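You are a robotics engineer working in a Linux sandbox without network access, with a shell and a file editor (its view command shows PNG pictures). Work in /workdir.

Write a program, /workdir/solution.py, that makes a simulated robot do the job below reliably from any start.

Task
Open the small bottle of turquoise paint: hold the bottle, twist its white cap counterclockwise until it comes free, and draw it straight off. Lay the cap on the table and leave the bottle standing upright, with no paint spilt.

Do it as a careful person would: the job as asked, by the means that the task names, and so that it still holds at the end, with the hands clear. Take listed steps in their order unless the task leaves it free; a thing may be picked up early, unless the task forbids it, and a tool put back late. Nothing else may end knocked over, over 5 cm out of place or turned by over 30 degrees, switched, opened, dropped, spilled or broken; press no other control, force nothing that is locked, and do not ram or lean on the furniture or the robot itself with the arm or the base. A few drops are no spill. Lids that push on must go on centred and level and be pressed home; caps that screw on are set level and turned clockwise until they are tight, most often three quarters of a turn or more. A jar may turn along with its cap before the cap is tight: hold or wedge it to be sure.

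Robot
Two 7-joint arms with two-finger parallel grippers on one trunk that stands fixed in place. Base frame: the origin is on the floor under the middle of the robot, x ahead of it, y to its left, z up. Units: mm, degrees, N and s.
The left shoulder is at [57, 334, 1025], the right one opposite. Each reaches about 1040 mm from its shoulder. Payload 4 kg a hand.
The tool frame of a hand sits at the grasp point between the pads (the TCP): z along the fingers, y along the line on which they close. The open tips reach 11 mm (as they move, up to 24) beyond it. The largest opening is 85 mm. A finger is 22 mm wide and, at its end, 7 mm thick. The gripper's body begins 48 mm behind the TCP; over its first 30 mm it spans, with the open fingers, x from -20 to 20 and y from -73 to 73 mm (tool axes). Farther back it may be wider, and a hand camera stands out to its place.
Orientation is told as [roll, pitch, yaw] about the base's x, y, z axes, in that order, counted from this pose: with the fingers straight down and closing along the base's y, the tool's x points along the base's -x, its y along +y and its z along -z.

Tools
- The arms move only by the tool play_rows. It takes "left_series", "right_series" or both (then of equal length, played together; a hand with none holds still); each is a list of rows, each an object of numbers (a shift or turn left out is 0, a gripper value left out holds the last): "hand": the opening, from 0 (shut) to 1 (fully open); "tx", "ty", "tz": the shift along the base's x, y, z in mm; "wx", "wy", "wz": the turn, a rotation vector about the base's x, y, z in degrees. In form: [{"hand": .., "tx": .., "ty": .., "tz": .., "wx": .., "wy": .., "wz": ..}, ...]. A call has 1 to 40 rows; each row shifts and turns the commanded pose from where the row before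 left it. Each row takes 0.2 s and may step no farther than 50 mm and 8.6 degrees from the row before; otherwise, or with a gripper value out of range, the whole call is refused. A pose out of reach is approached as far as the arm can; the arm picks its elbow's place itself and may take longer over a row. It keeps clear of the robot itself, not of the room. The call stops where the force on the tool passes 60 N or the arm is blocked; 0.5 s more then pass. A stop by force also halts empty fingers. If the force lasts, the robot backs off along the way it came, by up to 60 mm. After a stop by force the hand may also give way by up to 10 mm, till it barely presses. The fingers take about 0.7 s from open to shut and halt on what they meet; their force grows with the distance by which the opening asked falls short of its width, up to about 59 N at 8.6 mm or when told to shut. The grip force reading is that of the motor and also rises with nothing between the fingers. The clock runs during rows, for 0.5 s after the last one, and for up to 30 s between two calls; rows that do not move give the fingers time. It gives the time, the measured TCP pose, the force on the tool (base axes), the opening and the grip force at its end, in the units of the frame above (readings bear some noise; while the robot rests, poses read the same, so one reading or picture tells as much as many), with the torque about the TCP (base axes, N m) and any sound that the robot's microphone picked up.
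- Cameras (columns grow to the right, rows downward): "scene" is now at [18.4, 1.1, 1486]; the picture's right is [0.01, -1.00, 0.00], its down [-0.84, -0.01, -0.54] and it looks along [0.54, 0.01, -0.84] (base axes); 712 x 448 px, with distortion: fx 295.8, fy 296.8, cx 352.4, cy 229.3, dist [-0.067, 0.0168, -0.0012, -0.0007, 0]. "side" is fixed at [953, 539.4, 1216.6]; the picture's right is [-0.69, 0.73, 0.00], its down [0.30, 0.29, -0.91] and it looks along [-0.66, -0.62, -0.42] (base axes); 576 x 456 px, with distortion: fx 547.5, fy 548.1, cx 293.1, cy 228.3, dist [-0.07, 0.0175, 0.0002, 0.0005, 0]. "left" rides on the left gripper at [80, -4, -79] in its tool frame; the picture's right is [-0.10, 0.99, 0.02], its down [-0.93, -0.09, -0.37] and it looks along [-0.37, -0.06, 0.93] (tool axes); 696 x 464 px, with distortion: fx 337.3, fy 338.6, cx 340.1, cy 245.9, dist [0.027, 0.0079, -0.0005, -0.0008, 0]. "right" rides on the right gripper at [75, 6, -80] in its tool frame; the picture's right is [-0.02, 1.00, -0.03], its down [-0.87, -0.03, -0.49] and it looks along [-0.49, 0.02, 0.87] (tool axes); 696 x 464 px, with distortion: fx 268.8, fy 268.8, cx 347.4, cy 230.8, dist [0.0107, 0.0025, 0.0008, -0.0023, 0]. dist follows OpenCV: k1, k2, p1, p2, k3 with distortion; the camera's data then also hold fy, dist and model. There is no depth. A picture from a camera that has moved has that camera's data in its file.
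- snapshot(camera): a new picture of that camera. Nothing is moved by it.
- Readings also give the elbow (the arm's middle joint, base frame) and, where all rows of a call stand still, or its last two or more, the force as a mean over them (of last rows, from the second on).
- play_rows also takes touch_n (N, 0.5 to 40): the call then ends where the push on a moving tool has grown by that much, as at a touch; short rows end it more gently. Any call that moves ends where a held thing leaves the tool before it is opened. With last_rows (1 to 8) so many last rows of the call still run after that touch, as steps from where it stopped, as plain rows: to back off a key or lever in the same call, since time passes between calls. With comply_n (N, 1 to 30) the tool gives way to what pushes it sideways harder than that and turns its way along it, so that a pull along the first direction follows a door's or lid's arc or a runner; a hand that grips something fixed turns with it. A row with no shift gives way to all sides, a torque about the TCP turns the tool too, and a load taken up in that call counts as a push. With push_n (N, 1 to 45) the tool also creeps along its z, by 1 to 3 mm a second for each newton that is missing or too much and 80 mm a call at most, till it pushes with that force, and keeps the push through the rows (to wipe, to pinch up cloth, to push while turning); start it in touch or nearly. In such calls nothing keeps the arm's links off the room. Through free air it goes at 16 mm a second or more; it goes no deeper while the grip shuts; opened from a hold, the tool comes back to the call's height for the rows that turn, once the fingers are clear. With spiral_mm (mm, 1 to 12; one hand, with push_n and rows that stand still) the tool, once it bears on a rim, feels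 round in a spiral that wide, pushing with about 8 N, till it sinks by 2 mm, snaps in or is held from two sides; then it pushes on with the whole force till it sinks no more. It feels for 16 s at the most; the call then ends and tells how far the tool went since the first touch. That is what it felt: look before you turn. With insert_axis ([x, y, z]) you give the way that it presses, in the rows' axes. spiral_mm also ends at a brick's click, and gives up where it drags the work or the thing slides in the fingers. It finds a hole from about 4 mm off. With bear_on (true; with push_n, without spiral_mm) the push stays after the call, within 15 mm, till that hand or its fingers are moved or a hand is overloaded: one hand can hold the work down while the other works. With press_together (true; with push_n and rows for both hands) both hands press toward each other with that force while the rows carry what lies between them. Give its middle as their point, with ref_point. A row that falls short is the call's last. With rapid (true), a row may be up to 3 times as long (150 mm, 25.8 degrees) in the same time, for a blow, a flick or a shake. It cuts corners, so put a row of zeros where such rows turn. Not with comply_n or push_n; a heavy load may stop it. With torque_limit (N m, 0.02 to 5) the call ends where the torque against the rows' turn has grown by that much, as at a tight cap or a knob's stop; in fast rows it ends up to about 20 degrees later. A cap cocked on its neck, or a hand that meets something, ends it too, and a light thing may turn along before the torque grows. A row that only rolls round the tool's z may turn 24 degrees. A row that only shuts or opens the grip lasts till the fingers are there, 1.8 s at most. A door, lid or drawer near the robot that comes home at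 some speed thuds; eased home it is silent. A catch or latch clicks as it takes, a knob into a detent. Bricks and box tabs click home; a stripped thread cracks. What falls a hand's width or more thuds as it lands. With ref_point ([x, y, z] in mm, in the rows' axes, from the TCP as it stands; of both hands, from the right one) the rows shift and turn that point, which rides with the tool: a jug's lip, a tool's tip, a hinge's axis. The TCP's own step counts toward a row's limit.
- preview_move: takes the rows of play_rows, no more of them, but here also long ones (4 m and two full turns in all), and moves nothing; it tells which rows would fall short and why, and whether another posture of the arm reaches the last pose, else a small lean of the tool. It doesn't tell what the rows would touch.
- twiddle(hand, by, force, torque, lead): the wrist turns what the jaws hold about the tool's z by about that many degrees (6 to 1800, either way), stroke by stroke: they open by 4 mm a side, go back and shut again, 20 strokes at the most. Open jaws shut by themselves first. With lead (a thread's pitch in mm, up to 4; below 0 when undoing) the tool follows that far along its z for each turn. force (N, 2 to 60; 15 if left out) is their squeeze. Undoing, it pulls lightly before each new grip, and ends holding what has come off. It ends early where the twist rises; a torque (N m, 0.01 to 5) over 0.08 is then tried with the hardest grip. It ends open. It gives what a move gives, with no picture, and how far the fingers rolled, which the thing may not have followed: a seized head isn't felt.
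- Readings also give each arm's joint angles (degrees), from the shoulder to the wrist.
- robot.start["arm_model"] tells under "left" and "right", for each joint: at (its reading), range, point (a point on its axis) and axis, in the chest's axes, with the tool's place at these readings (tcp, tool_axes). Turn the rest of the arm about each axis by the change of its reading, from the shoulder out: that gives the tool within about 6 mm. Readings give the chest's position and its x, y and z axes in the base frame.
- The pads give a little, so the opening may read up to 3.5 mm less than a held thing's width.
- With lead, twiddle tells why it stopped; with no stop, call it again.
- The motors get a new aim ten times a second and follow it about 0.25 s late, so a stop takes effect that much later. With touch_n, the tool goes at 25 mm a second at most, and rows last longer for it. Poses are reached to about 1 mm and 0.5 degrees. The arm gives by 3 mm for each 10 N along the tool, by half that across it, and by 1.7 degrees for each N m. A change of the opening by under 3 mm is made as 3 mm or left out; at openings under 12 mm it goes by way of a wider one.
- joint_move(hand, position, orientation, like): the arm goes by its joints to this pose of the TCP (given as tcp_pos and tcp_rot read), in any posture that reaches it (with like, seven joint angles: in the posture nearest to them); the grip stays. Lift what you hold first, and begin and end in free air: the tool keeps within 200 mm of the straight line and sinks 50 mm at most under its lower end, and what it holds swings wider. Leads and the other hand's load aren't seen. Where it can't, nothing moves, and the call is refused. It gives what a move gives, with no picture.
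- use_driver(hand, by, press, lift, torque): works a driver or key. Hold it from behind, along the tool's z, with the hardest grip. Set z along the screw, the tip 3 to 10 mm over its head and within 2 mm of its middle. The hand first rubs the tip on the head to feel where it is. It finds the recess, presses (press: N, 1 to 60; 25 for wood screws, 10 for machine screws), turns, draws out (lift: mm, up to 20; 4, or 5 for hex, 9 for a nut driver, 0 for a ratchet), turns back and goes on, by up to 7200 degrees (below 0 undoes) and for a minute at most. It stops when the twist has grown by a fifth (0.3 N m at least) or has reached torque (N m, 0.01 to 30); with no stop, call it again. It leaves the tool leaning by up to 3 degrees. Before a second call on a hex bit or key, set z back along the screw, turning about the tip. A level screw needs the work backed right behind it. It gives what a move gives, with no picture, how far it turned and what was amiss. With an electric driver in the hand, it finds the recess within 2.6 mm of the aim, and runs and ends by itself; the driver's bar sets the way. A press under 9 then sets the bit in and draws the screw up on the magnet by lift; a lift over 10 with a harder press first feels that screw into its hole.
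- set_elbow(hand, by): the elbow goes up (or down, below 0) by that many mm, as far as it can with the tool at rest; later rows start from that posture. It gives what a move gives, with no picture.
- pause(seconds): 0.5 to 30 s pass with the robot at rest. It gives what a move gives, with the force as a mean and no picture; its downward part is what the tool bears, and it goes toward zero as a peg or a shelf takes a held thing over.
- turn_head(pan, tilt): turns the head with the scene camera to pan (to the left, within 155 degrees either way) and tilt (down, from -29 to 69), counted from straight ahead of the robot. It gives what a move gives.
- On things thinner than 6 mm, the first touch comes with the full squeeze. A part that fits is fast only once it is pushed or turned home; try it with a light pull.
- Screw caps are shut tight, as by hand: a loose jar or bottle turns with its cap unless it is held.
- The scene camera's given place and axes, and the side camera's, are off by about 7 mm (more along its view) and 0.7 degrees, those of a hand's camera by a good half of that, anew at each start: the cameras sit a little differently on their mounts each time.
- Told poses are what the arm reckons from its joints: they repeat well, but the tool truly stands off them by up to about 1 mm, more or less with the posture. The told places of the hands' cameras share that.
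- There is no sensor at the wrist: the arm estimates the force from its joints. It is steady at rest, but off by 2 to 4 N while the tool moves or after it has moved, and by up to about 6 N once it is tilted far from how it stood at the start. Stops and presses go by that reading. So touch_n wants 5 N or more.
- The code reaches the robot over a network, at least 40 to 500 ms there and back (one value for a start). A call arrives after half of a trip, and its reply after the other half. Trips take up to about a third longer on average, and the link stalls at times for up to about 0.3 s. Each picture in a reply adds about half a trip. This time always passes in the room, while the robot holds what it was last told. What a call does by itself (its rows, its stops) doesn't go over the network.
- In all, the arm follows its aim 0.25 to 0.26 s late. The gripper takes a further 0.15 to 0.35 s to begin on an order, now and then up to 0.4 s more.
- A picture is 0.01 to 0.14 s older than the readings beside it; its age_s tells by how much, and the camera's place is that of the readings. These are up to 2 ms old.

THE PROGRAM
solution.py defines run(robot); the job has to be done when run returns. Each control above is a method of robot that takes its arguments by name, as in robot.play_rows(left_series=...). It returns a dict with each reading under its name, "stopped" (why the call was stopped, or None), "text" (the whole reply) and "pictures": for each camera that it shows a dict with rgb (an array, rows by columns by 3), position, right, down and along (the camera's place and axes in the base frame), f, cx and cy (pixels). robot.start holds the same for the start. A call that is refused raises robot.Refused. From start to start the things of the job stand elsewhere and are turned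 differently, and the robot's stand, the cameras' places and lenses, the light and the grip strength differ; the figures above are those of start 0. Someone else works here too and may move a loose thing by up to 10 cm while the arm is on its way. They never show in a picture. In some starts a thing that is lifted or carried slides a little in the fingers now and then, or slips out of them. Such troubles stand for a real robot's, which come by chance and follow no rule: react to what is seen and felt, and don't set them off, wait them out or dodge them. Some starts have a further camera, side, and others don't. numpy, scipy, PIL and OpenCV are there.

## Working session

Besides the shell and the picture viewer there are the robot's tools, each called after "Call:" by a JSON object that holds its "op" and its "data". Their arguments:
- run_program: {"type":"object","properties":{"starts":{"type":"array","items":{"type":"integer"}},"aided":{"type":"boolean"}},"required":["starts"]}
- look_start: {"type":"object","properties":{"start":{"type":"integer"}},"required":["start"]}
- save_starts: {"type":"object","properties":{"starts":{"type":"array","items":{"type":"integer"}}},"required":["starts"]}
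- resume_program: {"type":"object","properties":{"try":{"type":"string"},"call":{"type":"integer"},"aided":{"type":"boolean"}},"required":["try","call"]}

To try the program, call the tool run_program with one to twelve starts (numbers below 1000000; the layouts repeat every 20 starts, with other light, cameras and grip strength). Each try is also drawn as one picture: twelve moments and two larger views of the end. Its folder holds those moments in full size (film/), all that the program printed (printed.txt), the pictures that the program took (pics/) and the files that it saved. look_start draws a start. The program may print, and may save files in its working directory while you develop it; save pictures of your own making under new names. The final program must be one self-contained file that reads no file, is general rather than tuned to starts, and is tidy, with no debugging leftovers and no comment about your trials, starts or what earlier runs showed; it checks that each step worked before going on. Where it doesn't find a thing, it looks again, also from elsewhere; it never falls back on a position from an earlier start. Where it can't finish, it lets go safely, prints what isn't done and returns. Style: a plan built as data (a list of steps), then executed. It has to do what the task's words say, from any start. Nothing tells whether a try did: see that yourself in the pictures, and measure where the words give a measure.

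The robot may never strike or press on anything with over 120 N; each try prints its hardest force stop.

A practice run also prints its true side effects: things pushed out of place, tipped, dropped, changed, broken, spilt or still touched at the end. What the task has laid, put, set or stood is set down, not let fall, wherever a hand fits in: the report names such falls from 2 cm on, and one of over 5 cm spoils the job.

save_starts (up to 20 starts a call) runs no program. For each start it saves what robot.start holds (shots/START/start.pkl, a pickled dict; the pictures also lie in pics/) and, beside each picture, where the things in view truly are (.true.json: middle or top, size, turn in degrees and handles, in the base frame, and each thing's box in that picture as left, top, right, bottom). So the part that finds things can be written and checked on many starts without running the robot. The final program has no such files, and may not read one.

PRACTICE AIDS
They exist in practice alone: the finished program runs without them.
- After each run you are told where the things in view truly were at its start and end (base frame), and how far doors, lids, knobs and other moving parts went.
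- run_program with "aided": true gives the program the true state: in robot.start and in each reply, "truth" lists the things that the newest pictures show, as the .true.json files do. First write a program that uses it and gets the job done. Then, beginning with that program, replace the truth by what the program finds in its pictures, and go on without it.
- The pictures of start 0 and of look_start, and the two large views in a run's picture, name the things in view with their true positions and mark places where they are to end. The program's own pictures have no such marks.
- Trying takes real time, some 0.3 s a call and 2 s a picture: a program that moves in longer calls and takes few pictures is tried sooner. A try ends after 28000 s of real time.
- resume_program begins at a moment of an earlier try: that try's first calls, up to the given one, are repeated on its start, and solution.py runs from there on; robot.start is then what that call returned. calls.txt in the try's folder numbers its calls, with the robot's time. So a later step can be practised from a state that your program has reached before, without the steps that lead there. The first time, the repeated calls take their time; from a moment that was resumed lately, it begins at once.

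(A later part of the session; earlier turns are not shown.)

View /workdir/dev/crops.png

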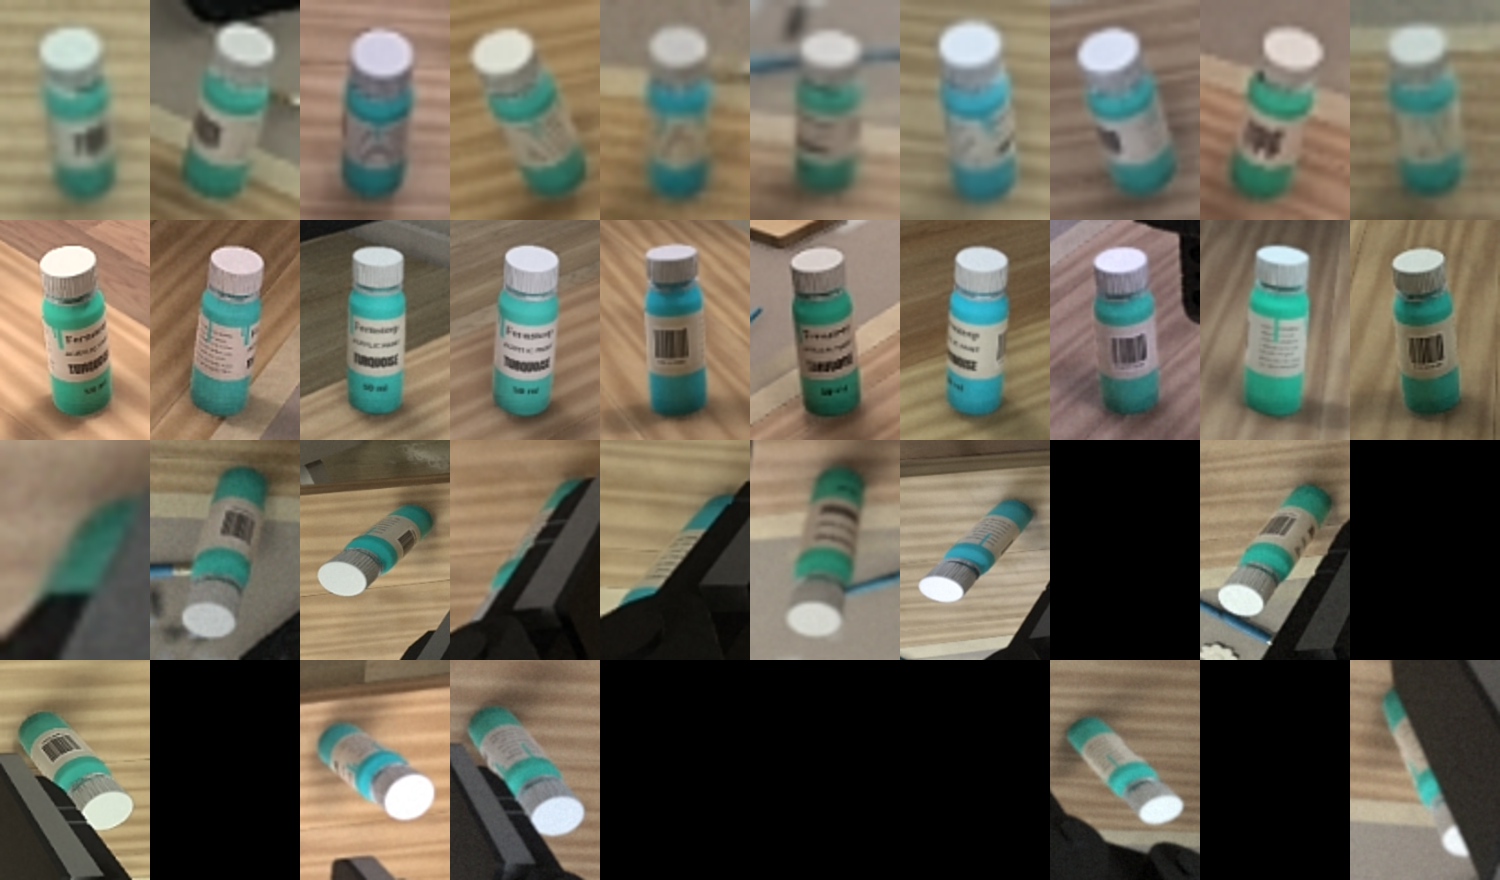

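View /workdir/dev/sides.png

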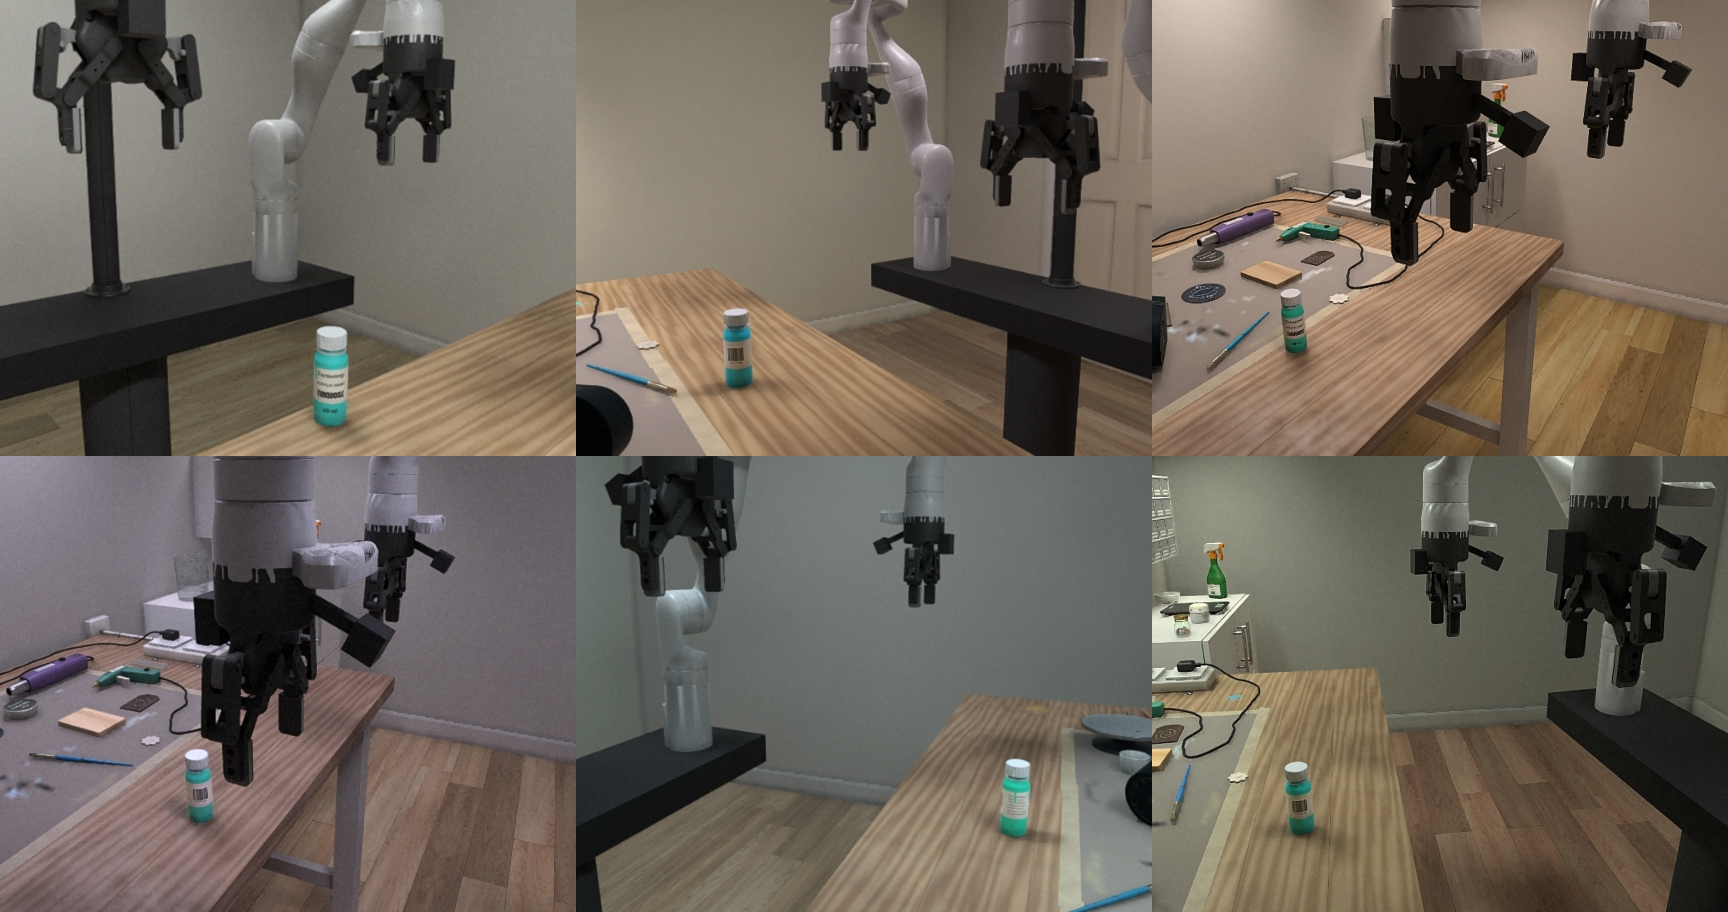

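```bash
cd /workdir && cat > dev/geo.py <<'E'
import pickle,json,numpy as np,cv2
from PIL import Image
def project(p,P):
    P=np.atleast_2d(P)-p['position']
    x=P@p['right']/(P@p['along']);y=P@p['down']/(P@p['along'])
    k1,k2,p1,p2,k3=p['dist'];r=x*x+y*y;g=1+k1*r+k2*r*r+k3*r**3
    return np.c_[p['cx']+p['f']*(x*g+2*p1*x*y+p2*(r+2*x*x)),p['cy']+p['fy']*(y*g+p1*(r+2*y*y)+2*p2*x*y)]
if __name__=='__main__':
    out=[]
    for i,h in((5,'right'),(9,'right'),(8,'left'),(9,'left')):
        s=pickle.load(open(f'shots/{i}/start.pkl','rb'));p=s['pictures']['side']
        X,Z=np.meshgrid(np.arange(-120,120,.6),np.arange(220,-40,-.6))
        P=np.array(s[h+'_tcp_pos'])+np.c_[-X.ravel(),0*X.ravel(),Z.ravel()]
        uv=project(p,P).reshape(*X.shape,2).astype('f4')
        im=cv2.remap((255*(p['rgb']/255)**.55).astype('u1'),uv[...,0],uv[...,1],cv2.INTER_CUBIC)
        for x in range(-120,120,20): im[::3,int((x+120)/.6)]=(255,0,0) if x==0 else (0,255,0)
        for z in range(220,-40,-20): im[int((220-z)/.6),::3]=(255,0,0) if z==0 else (0,255,0)
        out.append(im)
    Image.fromarray(np.hstack(out)).save('dev/grip.png')
    out=[]
    for i in range(10):
        s=pickle.load(open(f'shots/{i}/start.pkl','rb'));p=s['pictures']['scene']
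        t=json.load(open(f'shots/{i}/pics/000_scene.true.json'))['things'][0]
        Y,X=np.meshgrid(np.arange(550,-350,-3.),np.arange(1100,450,-3.))
        uv=project(p,np.c_[X.ravel(),Y.ravel(),0*X.ravel()+t['foot_top_z'][0]]).reshape(*X.shape,2).astype('f4')
        im=cv2.remap(p['rgb'],uv[...,0],uv[...,1],cv2.INTER_CUBIC)
        for x in range(500,1100,100): im[int((1100-x)/3),::4]=(255,0,0) if x==600 else (0,255,0)
        for sy in(334,-334): im[np.abs(np.hypot(X-57,Y-sy)-670)<1.5]=(0,0,255)
        out.append(im)
    Image.fromarray(np.vstack([np.hstack(out[:5]),np.hstack(out[5:])])).save('dev/top.png')
E
python3 dev/geo.py
```

```text
(no output)
```

View /workdir/dev/grip.png

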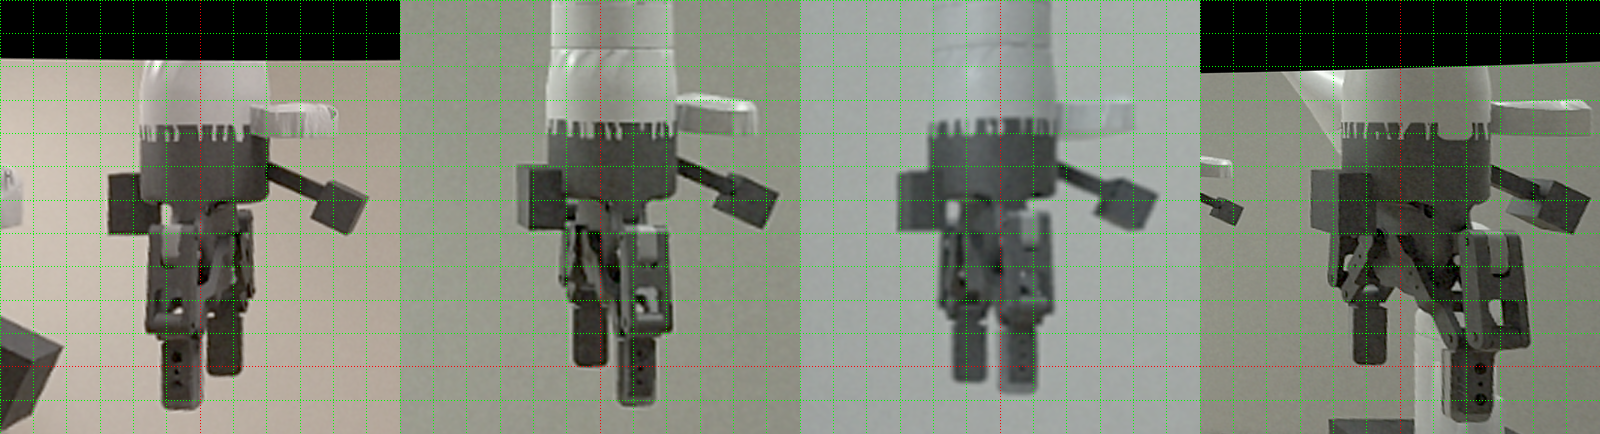

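View /workdir/dev/top.png

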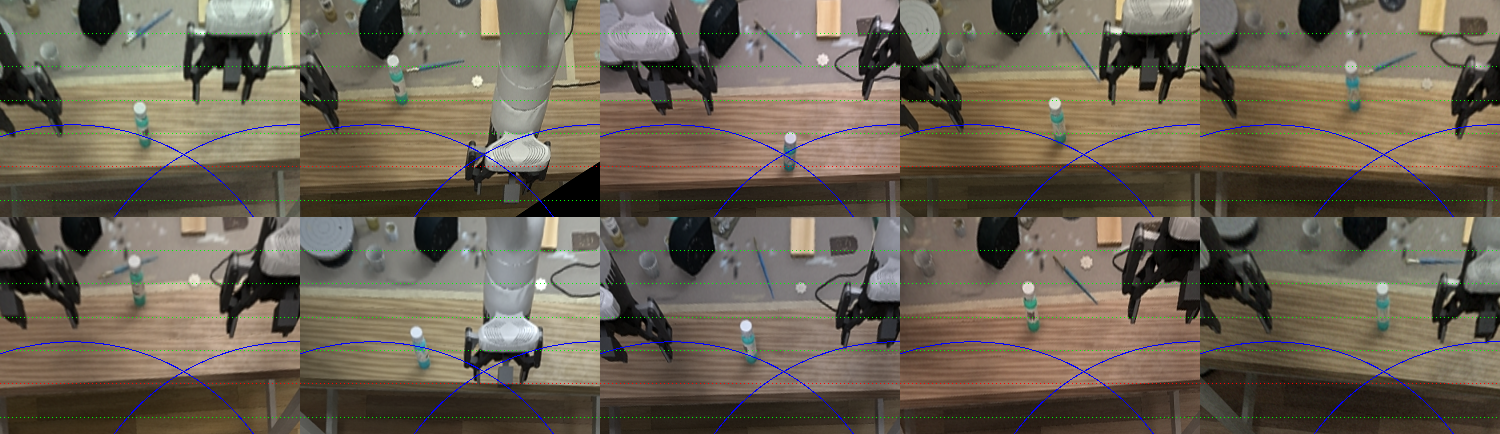

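```bash
cd /workdir && cat > solution.py <<'E'
import numpy as np, pickle
from scipy.spatial.transform import Rotation as Rot
R0=np.diag([-1.,1,-1]); UP=np.array([0,0,1.])
def att(head,dip):
    h,d=np.radians([head,dip])
    z=np.array([np.cos(d)*np.cos(h),np.cos(d)*np.sin(h),-np.sin(d)]);x=np.array([np.sin(d)*np.cos(h),np.sin(d)*np.sin(h),np.cos(d)])
    return np.c_[x,np.cross(z,x),z]
class B:
    def __init__(s,r): s.r=r;s.s=dict(r.start);s.n=0
    def call(s,name,**k):
        o=getattr(s.r,name)(**k); s.s.update(o); return o
    def pose(s,a): return np.array(s.s[a+'_tcp_pos']),Rot.from_euler('xyz',s.s[a+'_tcp_rot'],degrees=True).as_matrix()@R0
    def rel(s,a,d=(0,0,0),w=(0,0,0),step=30,hand=None,rest=0,**k):
        d=np.array(d,float);w=np.array(w,float)
        n=int(max(1,np.ceil(np.linalg.norm(d)/step),np.ceil(np.linalg.norm(w)/8)))
        row=dict(zip(('tx','ty','tz','wx','wy','wz'),map(float,np.r_[d,w]/n)))
        if hand is not None: row['hand']=hand/85
        o=s.call('play_rows',**{a+'_series':[row]*n+[{'tx':0}]*rest},**k)
        s.show(a,'rel');return o
    def go(s,a,p,R,**k):
        p0,Q=s.pose(a); print('  goal',np.round(p,1))
        return s.rel(a,p-p0,Rot.from_matrix(R@Q.T).as_rotvec(degrees=True),**k)
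    def show(s,a,t):
        o=s.s;print(t,a,o['t'],o[a+'_tcp_pos'],o[a+'_tcp_rot'],'F',o[a+'_contact_force'],'T',o[a+'_torque'],'gap',o[a+'_finger_gap'],o[a+'_grip_force'],o[a+'_joint angles'],o['stopped'],list(o.get('pictures',{})))
    def snap(s,c):
        o=s.call('snapshot',camera=c); print('truth',[(t['name'][-6:],t['centre'],t['yaw'],t['tilt']) for t in o.get('truth',[])] if isinstance(o.get('truth'),list) else o.get('truth'));return o
def run(robot):
    b=B(robot);print(robot.start['truth'])
    T=robot.start['truth'];T=T['things'] if isinstance(T,dict) else T
    bt=[t for t in T if t['name'].endswith('bottle')][0]
    foot=np.array(bt['centre'][:2]+[bt['foot_top_z'][0]])
    o=b.rel('left',w=(0,0,180));print(o['text'],o.keys())
    b.rel('right',w=(0,0,-150))
    hd=np.degrees(np.arctan2(foot[1]+334,foot[0]-57))+10
    R=att(hd,12);u=att(hd,0)[:,2]
    g=foot+48*UP
    b.go('right',g-130*u+80*UP,R); o=b.snap('right');print(o['text'],o.keys())
    b.go('right',g-80*u,R); b.snap('right')
    b.go('right',g,R,step=12); b.snap('right')
    b.rel('right',hand=31,rest=3); b.snap('right')
    Q=att(hd,90)
    b.go('left',foot+170*UP,Q,hand=0); b.snap('left');b.snap('right')
    b.go('left',foot+135*UP,Q)
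    o=b.rel('left',(0,0,-20),step=1,touch_n=6);print(o['text']);b.snap('right')
    b.rel('left',(0,0,10));b.rel('left',hand=50);b.snap('left')
    b.go('left',foot+110*UP,Q,step=5,touch_n=8);b.snap('right');b.snap('side');b.snap('left')
    for i in range(4):
        o=b.call('twiddle',hand='left',by=-360,force=25,torque=1.0,lead=-3);print(o['text'],o.keys());b.show('right','h')
        b.snap('right');b.snap('side')
        if o['left_finger_gap']<33: break
    b.rel('left',(0,0,25),step=2,touch_n=10);b.snap('right');b.snap('side');b.snap('left')
    b.rel('left',(0,90,0),step=10)
    b.rel('left',(0,0,-95),step=10)
    o=b.rel('left',(0,0,-30),step=1,touch_n=6);print(o['text'])
    b.rel('left',hand=55);b.snap('left')
    b.rel('left',(0,0,120));b.snap('left');b.snap('right')
    b.rel('right',hand=85)
    b.rel('right',-100*u,step=12);b.snap('right');b.snap('scene')
E
```

```text
(no output)
```

Call:
{"op": "run_program", "data": {"starts": [0], "aided": true}}

```text
start 0: the program crashed; ended at 79 s after 35 calls; force stops 0; side effects: paint turquoise is still touched; picture: runs/002_start0/film.png
truly, at the start (base frame, mm): turquoise paint bottle middle [668.0, 99.0, 812.0], turned 176.0 degrees; turquoise paint bottle cap middle [668.0, 99.0, 856.0], turned 176.0 degrees; cream rosette middle [873.0, -37.0, 767.0], turned -107.0 degrees
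truly, at the end (base frame, mm): turquoise paint bottle middle [668.0, 98.0, 812.0], turned 176.0 degrees; turquoise paint bottle cap middle [668.0, 188.0, 772.0], turned 86.0 degrees; cream rosette middle [873.0, -37.0, 767.0], turned -107.0 degrees; white mixing cup middle [900.0, 367.0, 781.0], turned -91.0 degrees; black timer case middle [985.0, 219.0, 810.0], turned -126.0 degrees; small blue brush middle [1006.0, 91.0, 768.0], turned 127.0 degrees; turntable plate middle [905.0, 535.0, 807.0], turned to 0.0 degrees (shut 0.0, open 360.0); turntable stand middle [905.0, 535.0, 782.0], turned -59.0 degrees; square-cornered wood block middle [1066.0, -97.0, 771.0], turned 1.0 degrees
truly, parts that move: turntable plate turns from 0 (shut) to 360 (open) degrees: 0 at the start, 0 to 0 on the way, 0 at the end
0, 0), (' block', [1066.0, -97.0, 771.0], 1.0, 0)]
rel left 68.4 [667.0, 188.7, 907.1] [-0.1, -0.3, -44.6] F [2.4, -1.9, -0.1] T [0.33, 0.25, -0.05] gap 30.0 58.5 [15.3, 49.2, 5.8, 56.1, -4.8, 74.7, -145.6] None []
rel left 71.1 [667.6, 188.9, 811.5] [-0.1, -0.3, -44.6] F [2.1, -0.2, -0.3] T [-0.01, 0.24, 0.02] gap 30.0 59.1 [15.6, 54.8, 6.1, 62.9, -5.9, 62.4, -144.7] None []
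rel left 77.3 [668.0, 188.2, 790.0] [-0.1, -0.3, -44.6] F [3.6, 0.2, 0.8] T [-0.12, 0.56, -0.01] gap 30.0 58.5 [15.1, 56.5, 4.8, 63.6, -4.9, 59.9, -145.4] stopped in row 27 (left hand): the force on the tool changed by as much as was asked; the commanded pose now lies on the row's line, as far along as the tool got []
t: 77.3
left_tcp_pos: [668.0, 188.2, 790.0]
left_tcp_rot: [-0.1, -0.3, -44.6]
left_contact_force: [3.6, 0.2, 0.8]
left_torque: [-0.12, 0.56, -0.01]
left_finger_gap: 30.0
left_grip_force: 58.5
left_joint angles: [15.1, 56.5, 4.8, 63.6, -4.9, 59.9, -145.4]
left_elbow: [401.0, 243.9, 1257.1]
right_tcp_pos: [668.4, 98.8, 811.5]
right_tcp_rot: [-0.2, 78.3, -134.9]
right_contact_force: [0.3, 4.2, 3.5]
right_torque: [0.09, 0.56, -0.45]
right_finger_gap: 32.7
right_grip_force: 8.3
right_joint angles: [1.2, 79.4, -42.0, 100.2, 20.5, -55.0, 37.6]
right_elbow: [473.1, -328.1, 1106.0]
left joints allow a turn about the tool's z of: [360.0, -50.0]
chest position: [0.3, -0.0, 1024.8]
chest axes: [[1.0, 0.0, 0.0], [0.0, 1.0, 0.0], [0.0, 0.0, 1.0]]
head pan, tilt: [0.8, 57.1]
stopped in row 27 (left hand): the force on the tool changed by as much as was asked; the commanded pose now lies on the row's line, as far along as the tool got
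rel left 78.7 [668.1, 188.2, 790.0] [-0.1, -0.3, -44.6] F [3.7, -0.1, 0.6] T [-0.09, 0.54, -0.01] gap 54.7 0.2 [15.1, 56.5, 4.8, 63.5, -4.9, 59.9, -145.4] None []
Traceback (most recent call last):
  File "solution.py", line 55, in run
    b.rel('left',hand=55);b.snap('left')
                          ~~~~~~^^^^^^^^
  File "solution.py", line 26, in snap
    o=s.call('snapshot',camera=c); print('truth',[(t['name'][-6:],t['centre'],t['yaw'],t['tilt']) for t in o.get('truth',[])] if isinstance(o.get('truth'),list) else o.get('truth'));return o
                                                                              ~^^^^^^^
KeyError: 'yaw'
```

```bash
cd /workdir && ls runs/002_start0 runs/002_start0/pics; grep -v -E "^(chest|head pan|left_elbow|right_elbow|right_(tcp|contact|torque|finger|grip|joint))" runs/002_start0/printed.txt | cut -c1-420 | head -90
```

```text
runs/002_start0:
calls.txt
film
film.png
pics
printed.txt
solution.py

runs/002_start0/pics:
000_left.json
000_left.png
000_right.json
000_right.png
000_scene.json
000_scene.png
000_side.json
000_side.png
006_right.json
006_right.png
008_right.json
008_right.png
011_right.json
011_right.png
013_right.json
013_right.png
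016_left.json
016_left.png
017_right.json
017_right.png
021_right.json
021_right.png
024_left.json
024_left.png
027_right.json
027_right.png
028_side.json
028_side.png
029_left.json
029_left.png
032_right.json
032_right.png
033_side.json
033_side.png
035_right.json
035_right.png
036_side.json
036_side.png
037_left.json
037_left.png
044_left.json
044_left.png
[{'name': 'turquoise paint bottle', 'centre': [668.0, 99.0, 812.0], 'size': [35.0, 35.0, 96.0], 'yaw': 176.0, 'tilt': 0, 'foot_top_z': [764.0, 860.0]}, {'name': 'turquoise paint bottle cap', 'centre': [668.0, 99.0, 856.0], 'size': [31.0, 31.0, 15.0], 'yaw': 176.0, 'tilt': 0, 'foot_top_z': [849.0, 864.0]}, {'name': 'cream rosette', 'centre': [873.0, -37.0, 767.0], 'size': [36.0, 36.0, 6.0], 'yaw': -107.0, 'tilt': 0, '
rel left 5.3 [467.5, 277.4, 1017.2] [0.2, -0.2, -179.7] F [1.2, -1.0, 0.4] T [0.15, 0.14, 0.05] gap 85.1 0.0 [-25.3, 21.7, -45.4, 92.1, 15.7, 73.0, -23.1] None []
t: 5.3
left_tcp_pos: [467.5, 277.4, 1017.2]
left_tcp_rot: [0.2, -0.2, -179.7]
left_contact_force: [1.2, -1.0, 0.4]
left_torque: [0.15, 0.14, 0.05]
left_finger_gap: 85.1
left_grip_force: 0.0
left_joint angles: [-25.3, 21.7, -45.4, 92.1, 15.7, 73.0, -23.1]
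left joints allow a turn about the tool's z of: [240.0, -170.0]
rel right 9.8 [536.7, -85.7, 1012.1] [-0.1, -0.1, -150.0] F [2.2, -0.9, 0.9] T [0.09, 0.28, 0.1] gap 85.1 0.0 [29.4, 32.6, 4.7, 68.0, -2.7, 79.6, 5.0] None []
  goal [576.6   6.6 892. ]
rel right 13.9 [576.6, 6.1, 890.8] [1.2, 78.2, -133.6] F [1.1, 4.0, 3.2] T [0.15, 0.4, -0.29] gap 85.1 0.0 [-9.5, 67.4, -43.5, 127.3, 19.0, -66.2, 40.6] None []
truth [('bottle', [668.0, 99.0, 812.0], 176.0, 0), ('le cap', [668.0, 99.0, 856.0], 176.0, 0), ('osette', [873.0, -37.0, 767.0], -107.0, 0), (' brush', [1006.0, 91.0, 768.0], 127.0, 1)]
taken dict_keys(['stopped', 'text', 'taken', 'truth', 'pictures'])
  goal [611.8  42.1 812. ]
rel right 16.6 [611.5, 42.7, 813.9] [-0.6, 77.7, -135.4] F [0.0, 4.0, 4.4] T [0.07, 0.67, -0.54] gap 85.1 0.1 [-4.6, 78.5, -40.8, 114.8, 22.6, -64.4, 40.9] None []
truth [('bottle', [668.0, 99.0, 812.0], 176.0, 0), ('le cap', [668.0, 99.0, 856.0], 176.0, 0), ('osette', [873.0, -37.0, 767.0], -107.0, 0), (' brush', [1006.0, 91.0, 768.0], 127.0, 1), ('r case', [985.0, 219.0, 810.0], -126.0, 90), ('ng cup', [900.0, 367.0, 781.0], -91.0, 0)]
  goal [668.  99. 812.]
rel right 19.1 [668.5, 98.6, 811.4] [-0.7, 77.8, -135.5] F [0.5, 2.9, 4.2] T [0.05, 0.39, -0.34] gap 85.1 0.1 [1.2, 79.1, -42.1, 100.2, 19.8, -54.5, 37.7] None []
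truth [('bottle', [668.0, 99.0, 812.0], 176.0, 0), ('le cap', [668.0, 99.0, 856.0], 176.0, 0), ('osette', [873.0, -37.0, 767.0], -107.0, 0), (' brush', [1006.0, 91.0, 768.0], 127.0, 1), ('r case', [985.0, 219.0, 810.0], -126.0, 90), ('ng cup', [900.0, 367.0, 781.0], -91.0, 0), (' paint', [1033.0, 292.0, 774.0], -110.0, 0), (' block', [1066.0, -97.0, 771.0], 1.0, 0)]
rel right 22.7 [668.4, 98.9, 811.6] [-0.2, 78.3, -134.9] F [0.4, 4.0, 7.0] T [0.0, 0.6, -0.47] gap 32.7 8.3 [1.2, 79.5, -42.0, 100.1, 20.5, -55.0, 37.6] None []
truth [('bottle', [668.0, 99.0, 812.0], 176.0, 0), ('le cap', [668.0, 99.0, 856.0], 176.0, 0), ('osette', [873.0, -37.0, 767.0], -107.0, 0), (' brush', [1006.0, 91.0, 768.0], 127.0, 1), ('r case', [985.0, 219.0, 810.0], -126.0, 90), ('ng cup', [900.0, 367.0, 781.0], -91.0, 0), (' paint', [1033.0, 292.0, 774.0], -110.0, 0), (' block', [1066.0, -97.0, 771.0], 1.0, 0)]
  goal [668.  99. 934.]
rel left 25.8 [669.0, 99.4, 933.7] [-0.3, 0.0, -134.6] F [4.5, -1.6, -0.6] T [0.05, 0.62, -0.04] gap 0.0 47.2 [13.0, 56.0, -25.4, 40.9, 21.0, 86.4, -74.8] None []
truth [('bottle', [668.0, 98.0, 812.0], 176.0, 0), ('le cap', [668.0, 98.0, 856.0], 176.0, 0), ('osette', [873.0, -37.0, 767.0], -107.0, 0), (' brush', [1006.0, 91.0, 768.0], 127.0, 1), ('r case', [985.0, 219.0, 810.0], -126.0, 90), ('ng cup', [900.0, 367.0, 781.0], -91.0, 0), (' paint', [1033.0, 292.0, 774.0], -110.0, 0), (' block', [1066.0, -97.0, 771.0], 1.0, 0)]
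truth [('bottle', [668.0, 98.0, 812.0], 176.0, 0), ('le cap', [668.0, 98.0, 856.0], 176.0, 0), ('osette', [873.0, -37.0, 767.0], -107.0, 0), (' brush', [1006.0, 91.0, 768.0], 127.0, 1), ('r case', [985.0, 219.0, 810.0], -126.0, 90), ('ng cup', [900.0, 367.0, 781.0], -91.0, 0), (' paint', [1033.0, 292.0, 774.0], -110.0, 0), (' block', [1066.0, -97.0, 771.0], 1.0, 0)]
  goal [668.  99. 899.]
rel left 27.6 [667.6, 99.4, 900.2] [0.0, 0.3, -134.7] F [2.1, -1.0, 0.3] T [-0.03, 0.34, -0.12] gap 0.0 47.6 [12.4, 56.4, -24.9, 46.6, 21.2, 80.2, -75.8] None []
rel left 31.9 [666.8, 98.9, 887.6] [0.0, 0.3, -134.8] F [1.7, -1.4, 2.7] T [0.31, 0.41, 0.12] gap 0.0 49.1 [12.3, 56.8, -24.6, 48.0, 21.1, 78.4, -76.0] stopped in row 18 (left hand): the force on the tool changed by as much as was asked; the commanded pose now lies on the row's line, as far along as the tool got []
t: 31.9
left_tcp_pos: [666.8, 98.9, 887.6]
left_tcp_rot: [0.0, 0.3, -134.8]
left_contact_force: [1.7, -1.4, 2.7]
left_torque: [0.31, 0.41, 0.12]
left_finger_gap: 0.0
left_grip_force: 49.1
left_joint angles: [12.3, 56.8, -24.6, 48.0, 21.1, 78.4, -76.0]
left joints allow a turn about the tool's z of: [260.0, -110.0]
stopped in row 18 (left hand): the force on the tool changed by as much as was asked; the commanded pose now lies on the row's line, as far along as the tool got
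truth [('bottle', [668.0, 98.0, 812.0], 176.0, 0), ('le cap', [668.0, 98.0, 856.0], 176.0, 0), ('osette', [873.0, -37.0, 767.0], -107.0, 0), (' brush', [1006.0, 91.0, 768.0], 127.0, 1), ('r case', [985.0, 219.0, 810.0], -126.0, 90), ('ng cup', [900.0, 367.0, 781.0], -91.0, 0), (' paint', [1033.0, 292.0, 774.0], -110.0, 0), (' block', [1066.0, -97.0, 771.0], 1.0, 0)]
rel left 33.1 [667.9, 99.0, 897.3] [0.1, 0.3, -134.8] F [1.6, -2.1, -0.4] T [0.28, 0.2, -0.08] gap 0.0 47.4 [12.5, 56.5, -24.6, 46.8, 20.9, 79.8, -75.7] None []
rel left 34.7 [667.9, 99.2, 897.3] [0.1, 0.3, -134.8] F [1.6, -2.0, -0.3] T [0.26, 0.2, -0.08] gap 50.2 0.0 [12.5, 56.5, -24.6, 46.8, 20.9, 79.8, -75.7] None []
truth [('bottle', [668.0, 98.0, 812.0], 176.0, 0), ('le cap', [668.0, 98.0, 856.0], 176.0, 0), ('osette', [873.0, -37.0, 767.0], -107.0, 0), (' brush', [1006.0, 91.0, 768.0], 127.0, 1), ('r case', [985.0, 219.0, 810.0], -126.0, 90), ('ng cup', [900.0, 367.0, 781.0], -91.0, 0), (' paint', [1033.0, 292.0, 774.0], -110.0, 0), (' block', [1066.0, -97.0, 771.0], 1.0, 0)]
  goal [668.  99. 874.]
rel left 36.9 [667.8, 99.0, 873.8] [-0.3, -0.1, -134.7] F [1.7, -1.6, -1.0] T [0.18, 0.36, -0.09] gap 50.2 0.1 [12.4, 57.9, -24.2, 48.2, 20.8, 77.5, -75.8] None []
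truth [('bottle', [668.0, 98.0, 812.0], 176.0, 0), ('le cap', [668.0, 98.0, 856.0], 176.0, 0), ('osette', [873.0, -37.0, 767.0], -107.0, 0), (' brush', [1006.0, 91.0, 768.0], 127.0, 1), ('r case', [985.0, 219.0, 810.0], -126.0, 90), ('ng cup', [900.0, 367.0, 781.0], -91.0, 0), (' paint', [1033.0, 292.0, 774.0], -110.0, 0), (' block', [1066.0, -97.0, 771.0], 1.0, 0)]
truth [('bottle', [668.0, 98.0, 812.0], 176.0, 0), ('le cap', [668.0, 98.0, 856.0], 176.0, 0), ('osette', [873.0, -37.0, 767.0], -107.0, 0), (' brush', [1006.0, 91.0, 768.0], 127.0, 1), ('r case', [985.0, 219.0, 810.0], -126.0, 90), ('ng cup', [900.0, 367.0, 781.0], -91.0, 0), (' paint', [1033.0, 292.0, 774.0], -110.0, 0), (' block', [1066.0, -97.0, 771.0], 1.0, 0)]
truth [('bottle', [668.0, 98.0, 812.0], 176.0, 0), ('le cap', [668.0, 98.0, 856.0], 176.0, 0), ('osette', [873.0, -37.0, 767.0], -107.0, 0), (' brush', [1006.0, 91.0, 768.0], 127.0, 1), ('r case', [985.0, 219.0, 810.0], -126.0, 90), ('ng cup', [900.0, 367.0, 781.0], -91.0, 0), (' paint', [1033.0, 292.0, 774.0], -110.0, 0), (' block', [1066.0, -97.0, 771.0], 1.0, 0)]
t: 60.7
left_tcp_pos: [667.7, 98.5, 882.5]
left_tcp_rot: [-0.1, -0.3, -44.6]
left_contact_force: [0.6, -0.6, 0.2]
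left_torque: [0.05, 0.21, -0.2]
left_finger_gap: 30.0
left_grip_force: 58.7
left_joint angles: [22.6, 54.7, 5.2, 49.2, -4.6, 76.0, -153.9]
fingers rolled: -270.0
strokes: 3
stopped: it has come off its thread and is still held dict_keys(['stopped', 'text', 't', 'left_tcp_pos', 'left_tcp_rot', 'left_contact_force', 'left_torque', 'left_finger_gap', 'left_grip_force', 'left_joint angles', 'left_elbow', 'right_tcp_pos', 'right_tcp_rot', 'right_contact_force', 'right_torque', 'right_finger_gap', 'right_grip_force', 'right_joint angles', 'right_elbow', 'chest position', 'chest axes', 'head p
h right 60.7 [668.5, 98.7, 811.5] [-0.2, 78.3, -134.9] F [0.3, 3.9, 3.4] T [0.12, 0.56, -0.45] gap 32.7 8.3 [1.2, 79.4, -42.0, 100.2, 20.5, -55.0, 37.6] it has come off its thread and is still held []
truth [('bottle', [668.0, 98.0, 812.0], 176.0, 0), ('le cap', [667.0, 98.0, 864.0], 86.0, 0), ('osette', [873.0, -37.0, 767.0], -107.0, 0), (' brush', [1006.0, 91.0, 768.0], 127.0, 1), ('r case', [985.0, 219.0, 810.0], -126.0, 90), ('ng cup', [900.0, 367.0, 781.0], -91.0, 0), (' paint', [1033.0, 292.0, 774.0], -110.0, 0), (' block', [1066.0, -97.0, 771.0], 1.0, 0)]
truth [('bottle', [668.0, 98.0, 812.0], 176.0, 0), ('le cap', [667.0, 98.0, 864.0], 86.0, 0), ('osette', [873.0, -37.0, 767.0], -107.0, 0), (' brush', [1006.0, 91.0, 768.0], 127.0, 1), ('r case', [985.0, 219.0, 810.0], -126.0, 90), ('ng cup', [900.0, 367.0, 781.0], -91.0, 0), (' paint', [1033.0, 292.0, 774.0], -110.0, 0), (' block', [1066.0, -97.0, 771.0], 1.0, 0)]
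rel left 64.8 [667.8, 98.7, 907.4] [-0.1, -0.3, -44.6] F [0.8, -0.6, 0.2] T [0.06, 0.15, -0.25] gap 30.0 59.0 [22.5, 53.7, 5.4, 46.6, -4.7, 79.5, -153.9] None []
truth [('bottle', [668.0, 98.0, 812.0], 176.0, 0), ('le cap', [667.0, 99.0, 889.0], 86.0, 0), ('osette', [873.0, -37.0, 767.0], -107.0, 0), (' brush', [1006.0, 91.0, 768.0], 127.0, 1), ('r case', [985.0, 219.0, 810.0], -126.0, 90), ('ng cup', [900.0, 367.0, 781.0], -91.0, 0), (' paint', [1033.0, 292.0, 774.0], -110.0, 0), (' block', [1066.0, -97.0, 771.0], 1.0, 0)]
truth [('bottle', [668.0, 98.0, 812.0], 176.0, 0), ('le cap', [667.0, 99.0, 889.0], 86.0, 0), ('osette', [873.0, -37.0, 767.0], -107.0, 0), (' brush', [1006.0, 91.0, 768.0], 127.0, 1), ('r case', [985.0, 219.0, 810.0], -126.0, 90), ('ng cup', [900.0, 367.0, 781.0], -91.0, 0), (' paint', [1033.0, 292.0, 774.0], -110.0, 0), (' block', [1066.0, -97.0, 771.0], 1.0, 0)]
truth [('bottle', [668.0, 98.0, 812.0], 176.0, 0), ('le cap', [667.0, 99.0, 889.0], 86.0, 0), ('osette', [873.0, -37.0, 767.0], -107.0, 0), (' brush', [1006.0, 91.0, 768.0], 127.0, 1), ('r case', [985.0, 219.0, 810.0], -126.0, 90), ('ng cup', [900.0, 367.0, 781.0], -91.0, 0), (' paint', [1033.0, 292.0, 774.0], -110.0, 0), (' block', [1066.0, -97.0, 771.0], 1.0, 0)]
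rel left 68.4 [667.0, 188.7, 907.1] [-0.1, -0.3, -44.6] F [2.4, -1.9, -0.1] T [0.33, 0.25, -0.05] gap 30.0 58.5 [15.3, 49.2, 5.8, 56.1, -4.8, 74.7, -145.6] None []
rel left 71.1 [667.6, 188.9, 811.5] [-0.1, -0.3, -44.6] F [2.1, -0.2, -0.3] T [-0.01, 0.24, 0.02] gap 30.0 59.1 [15.6, 54.8, 6.1, 62.9, -5.9, 62.4, -144.7] None []
rel left 77.3 [668.0, 188.2, 790.0] [-0.1, -0.3, -44.6] F [3.6, 0.2, 0.8] T [-0.12, 0.56, -0.01] gap 30.0 58.5 [15.1, 56.5, 4.8, 63.6, -4.9, 59.9, -145.4] stopped in row 27 (left hand): the force on the tool changed by as much as was asked; the commanded pose now lies on the row's line, as far along as the tool got []
t: 77.3
left_tcp_pos: [668.0, 188.2, 790.0]
left_tcp_rot: [-0.1, -0.3, -44.6]
left_contact_force: [3.6, 0.2, 0.8]
left_torque: [-0.12, 0.56, -0.01]
left_finger_gap: 30.0
left_grip_force: 58.5
left_joint angles: [15.1, 56.5, 4.8, 63.6, -4.9, 59.9, -145.4]
left joints allow a turn about the tool's z of: [360.0, -50.0]
stopped in row 27 (left hand): the force on the tool changed by as much as was asked; the commanded pose now lies on the row's line, as far along as the tool got
rel left 78.7 [668.1, 188.2, 790.0] [-0.1, -0.3, -44.6] F [3.7, -0.1, 0.6] T [-0.09, 0.54, -0.01] gap 54.7 0.2 [15.1, 56.5, 4.8, 63.5, -4.9, 59.9, -145.4] None []
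Traceback (most recent call last):
  File "solution.py", line 55, in run
    b.rel('left',hand=55);b.snap('left')
                          ~~~~~~^^^^^^^^
```

View /workdir/runs/002_start0/film.png

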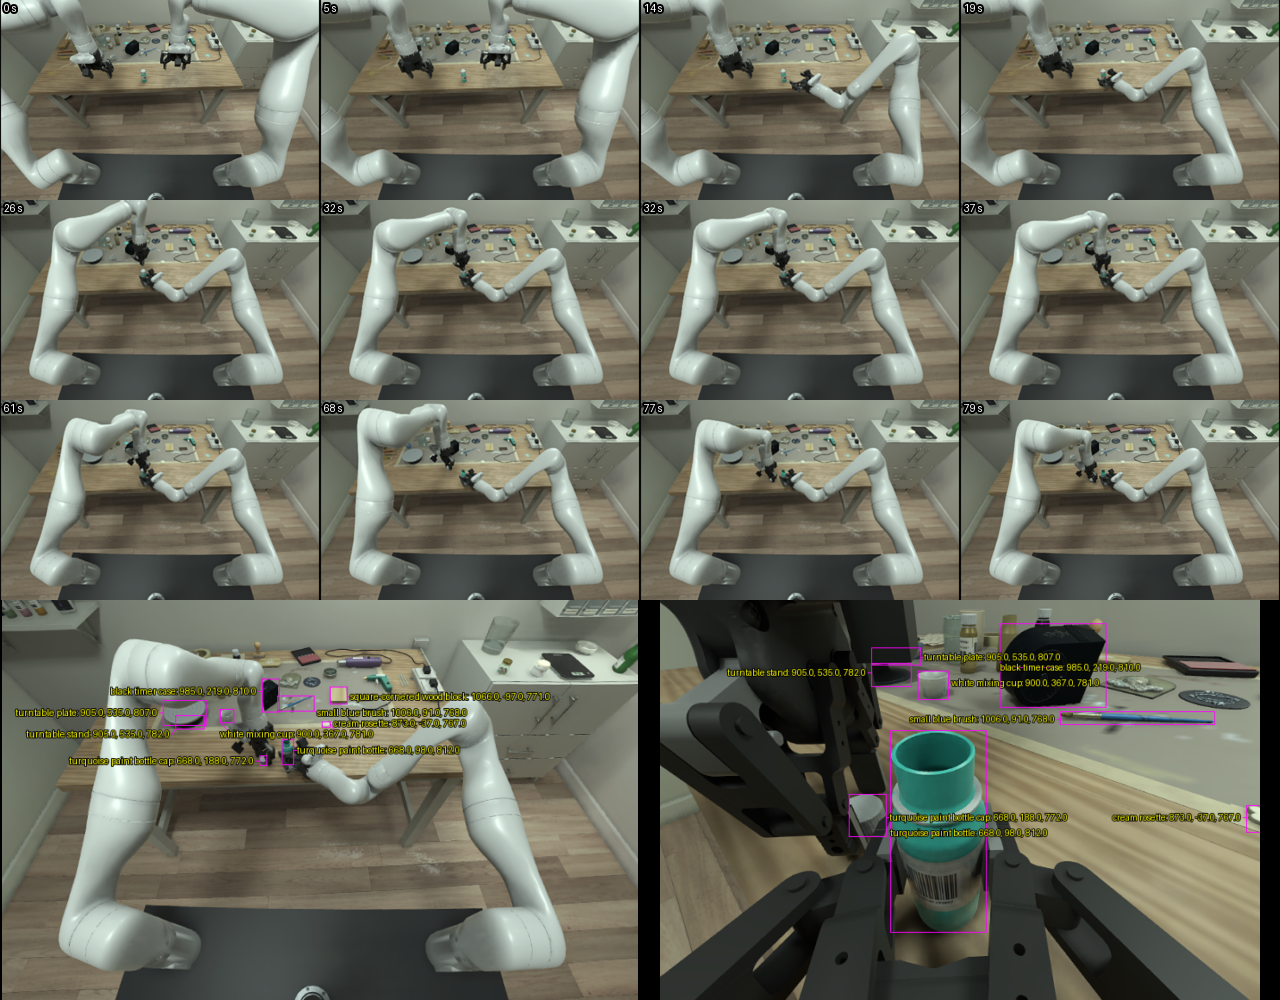

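```bash
cd /workdir && cat > dev/mont.py <<'E'
import sys
from PIL import Image,ImageDraw
out,cols,sc=sys.argv[1],int(sys.argv[2]),float(sys.argv[3]);fs=sys.argv[4:]
W,H=int(712*sc),int(464*sc)
M=Image.new('RGB',(W*cols,H*((len(fs)+cols-1)//cols)))
for k,f in enumerate(fs):
    i=Image.open(f);i=i.resize((int(i.width*sc),int(i.height*sc)),Image.LANCZOS);ImageDraw.Draw(i).text((3,3),f.replace('runs/','').replace('pics/',''),fill='yellow');M.paste(i,((k%cols)*W,(k//cols)*H))
M.save(out)
E
cd runs/002_start0/pics && python3 /workdir/dev/mont.py /workdir/dev/m.png 3 0.75 006_right.png 008_right.png 011_right.png 016_left.png 024_left.png 027_right.png 028_side.png 033_side.png 035_right.png 037_left.png 044_left.png 032_right.png; cat ../calls.txt | cut -c1-150 | head -8
```

```text
1 5.3 s play_rows
2 9.8 s play_rows
3 13.9 s play_rows
4 14.2 s snapshot
5 16.6 s play_rows
6 16.8 s snapshot
7 19.1 s play_rows
8 19.3 s snapshot
```

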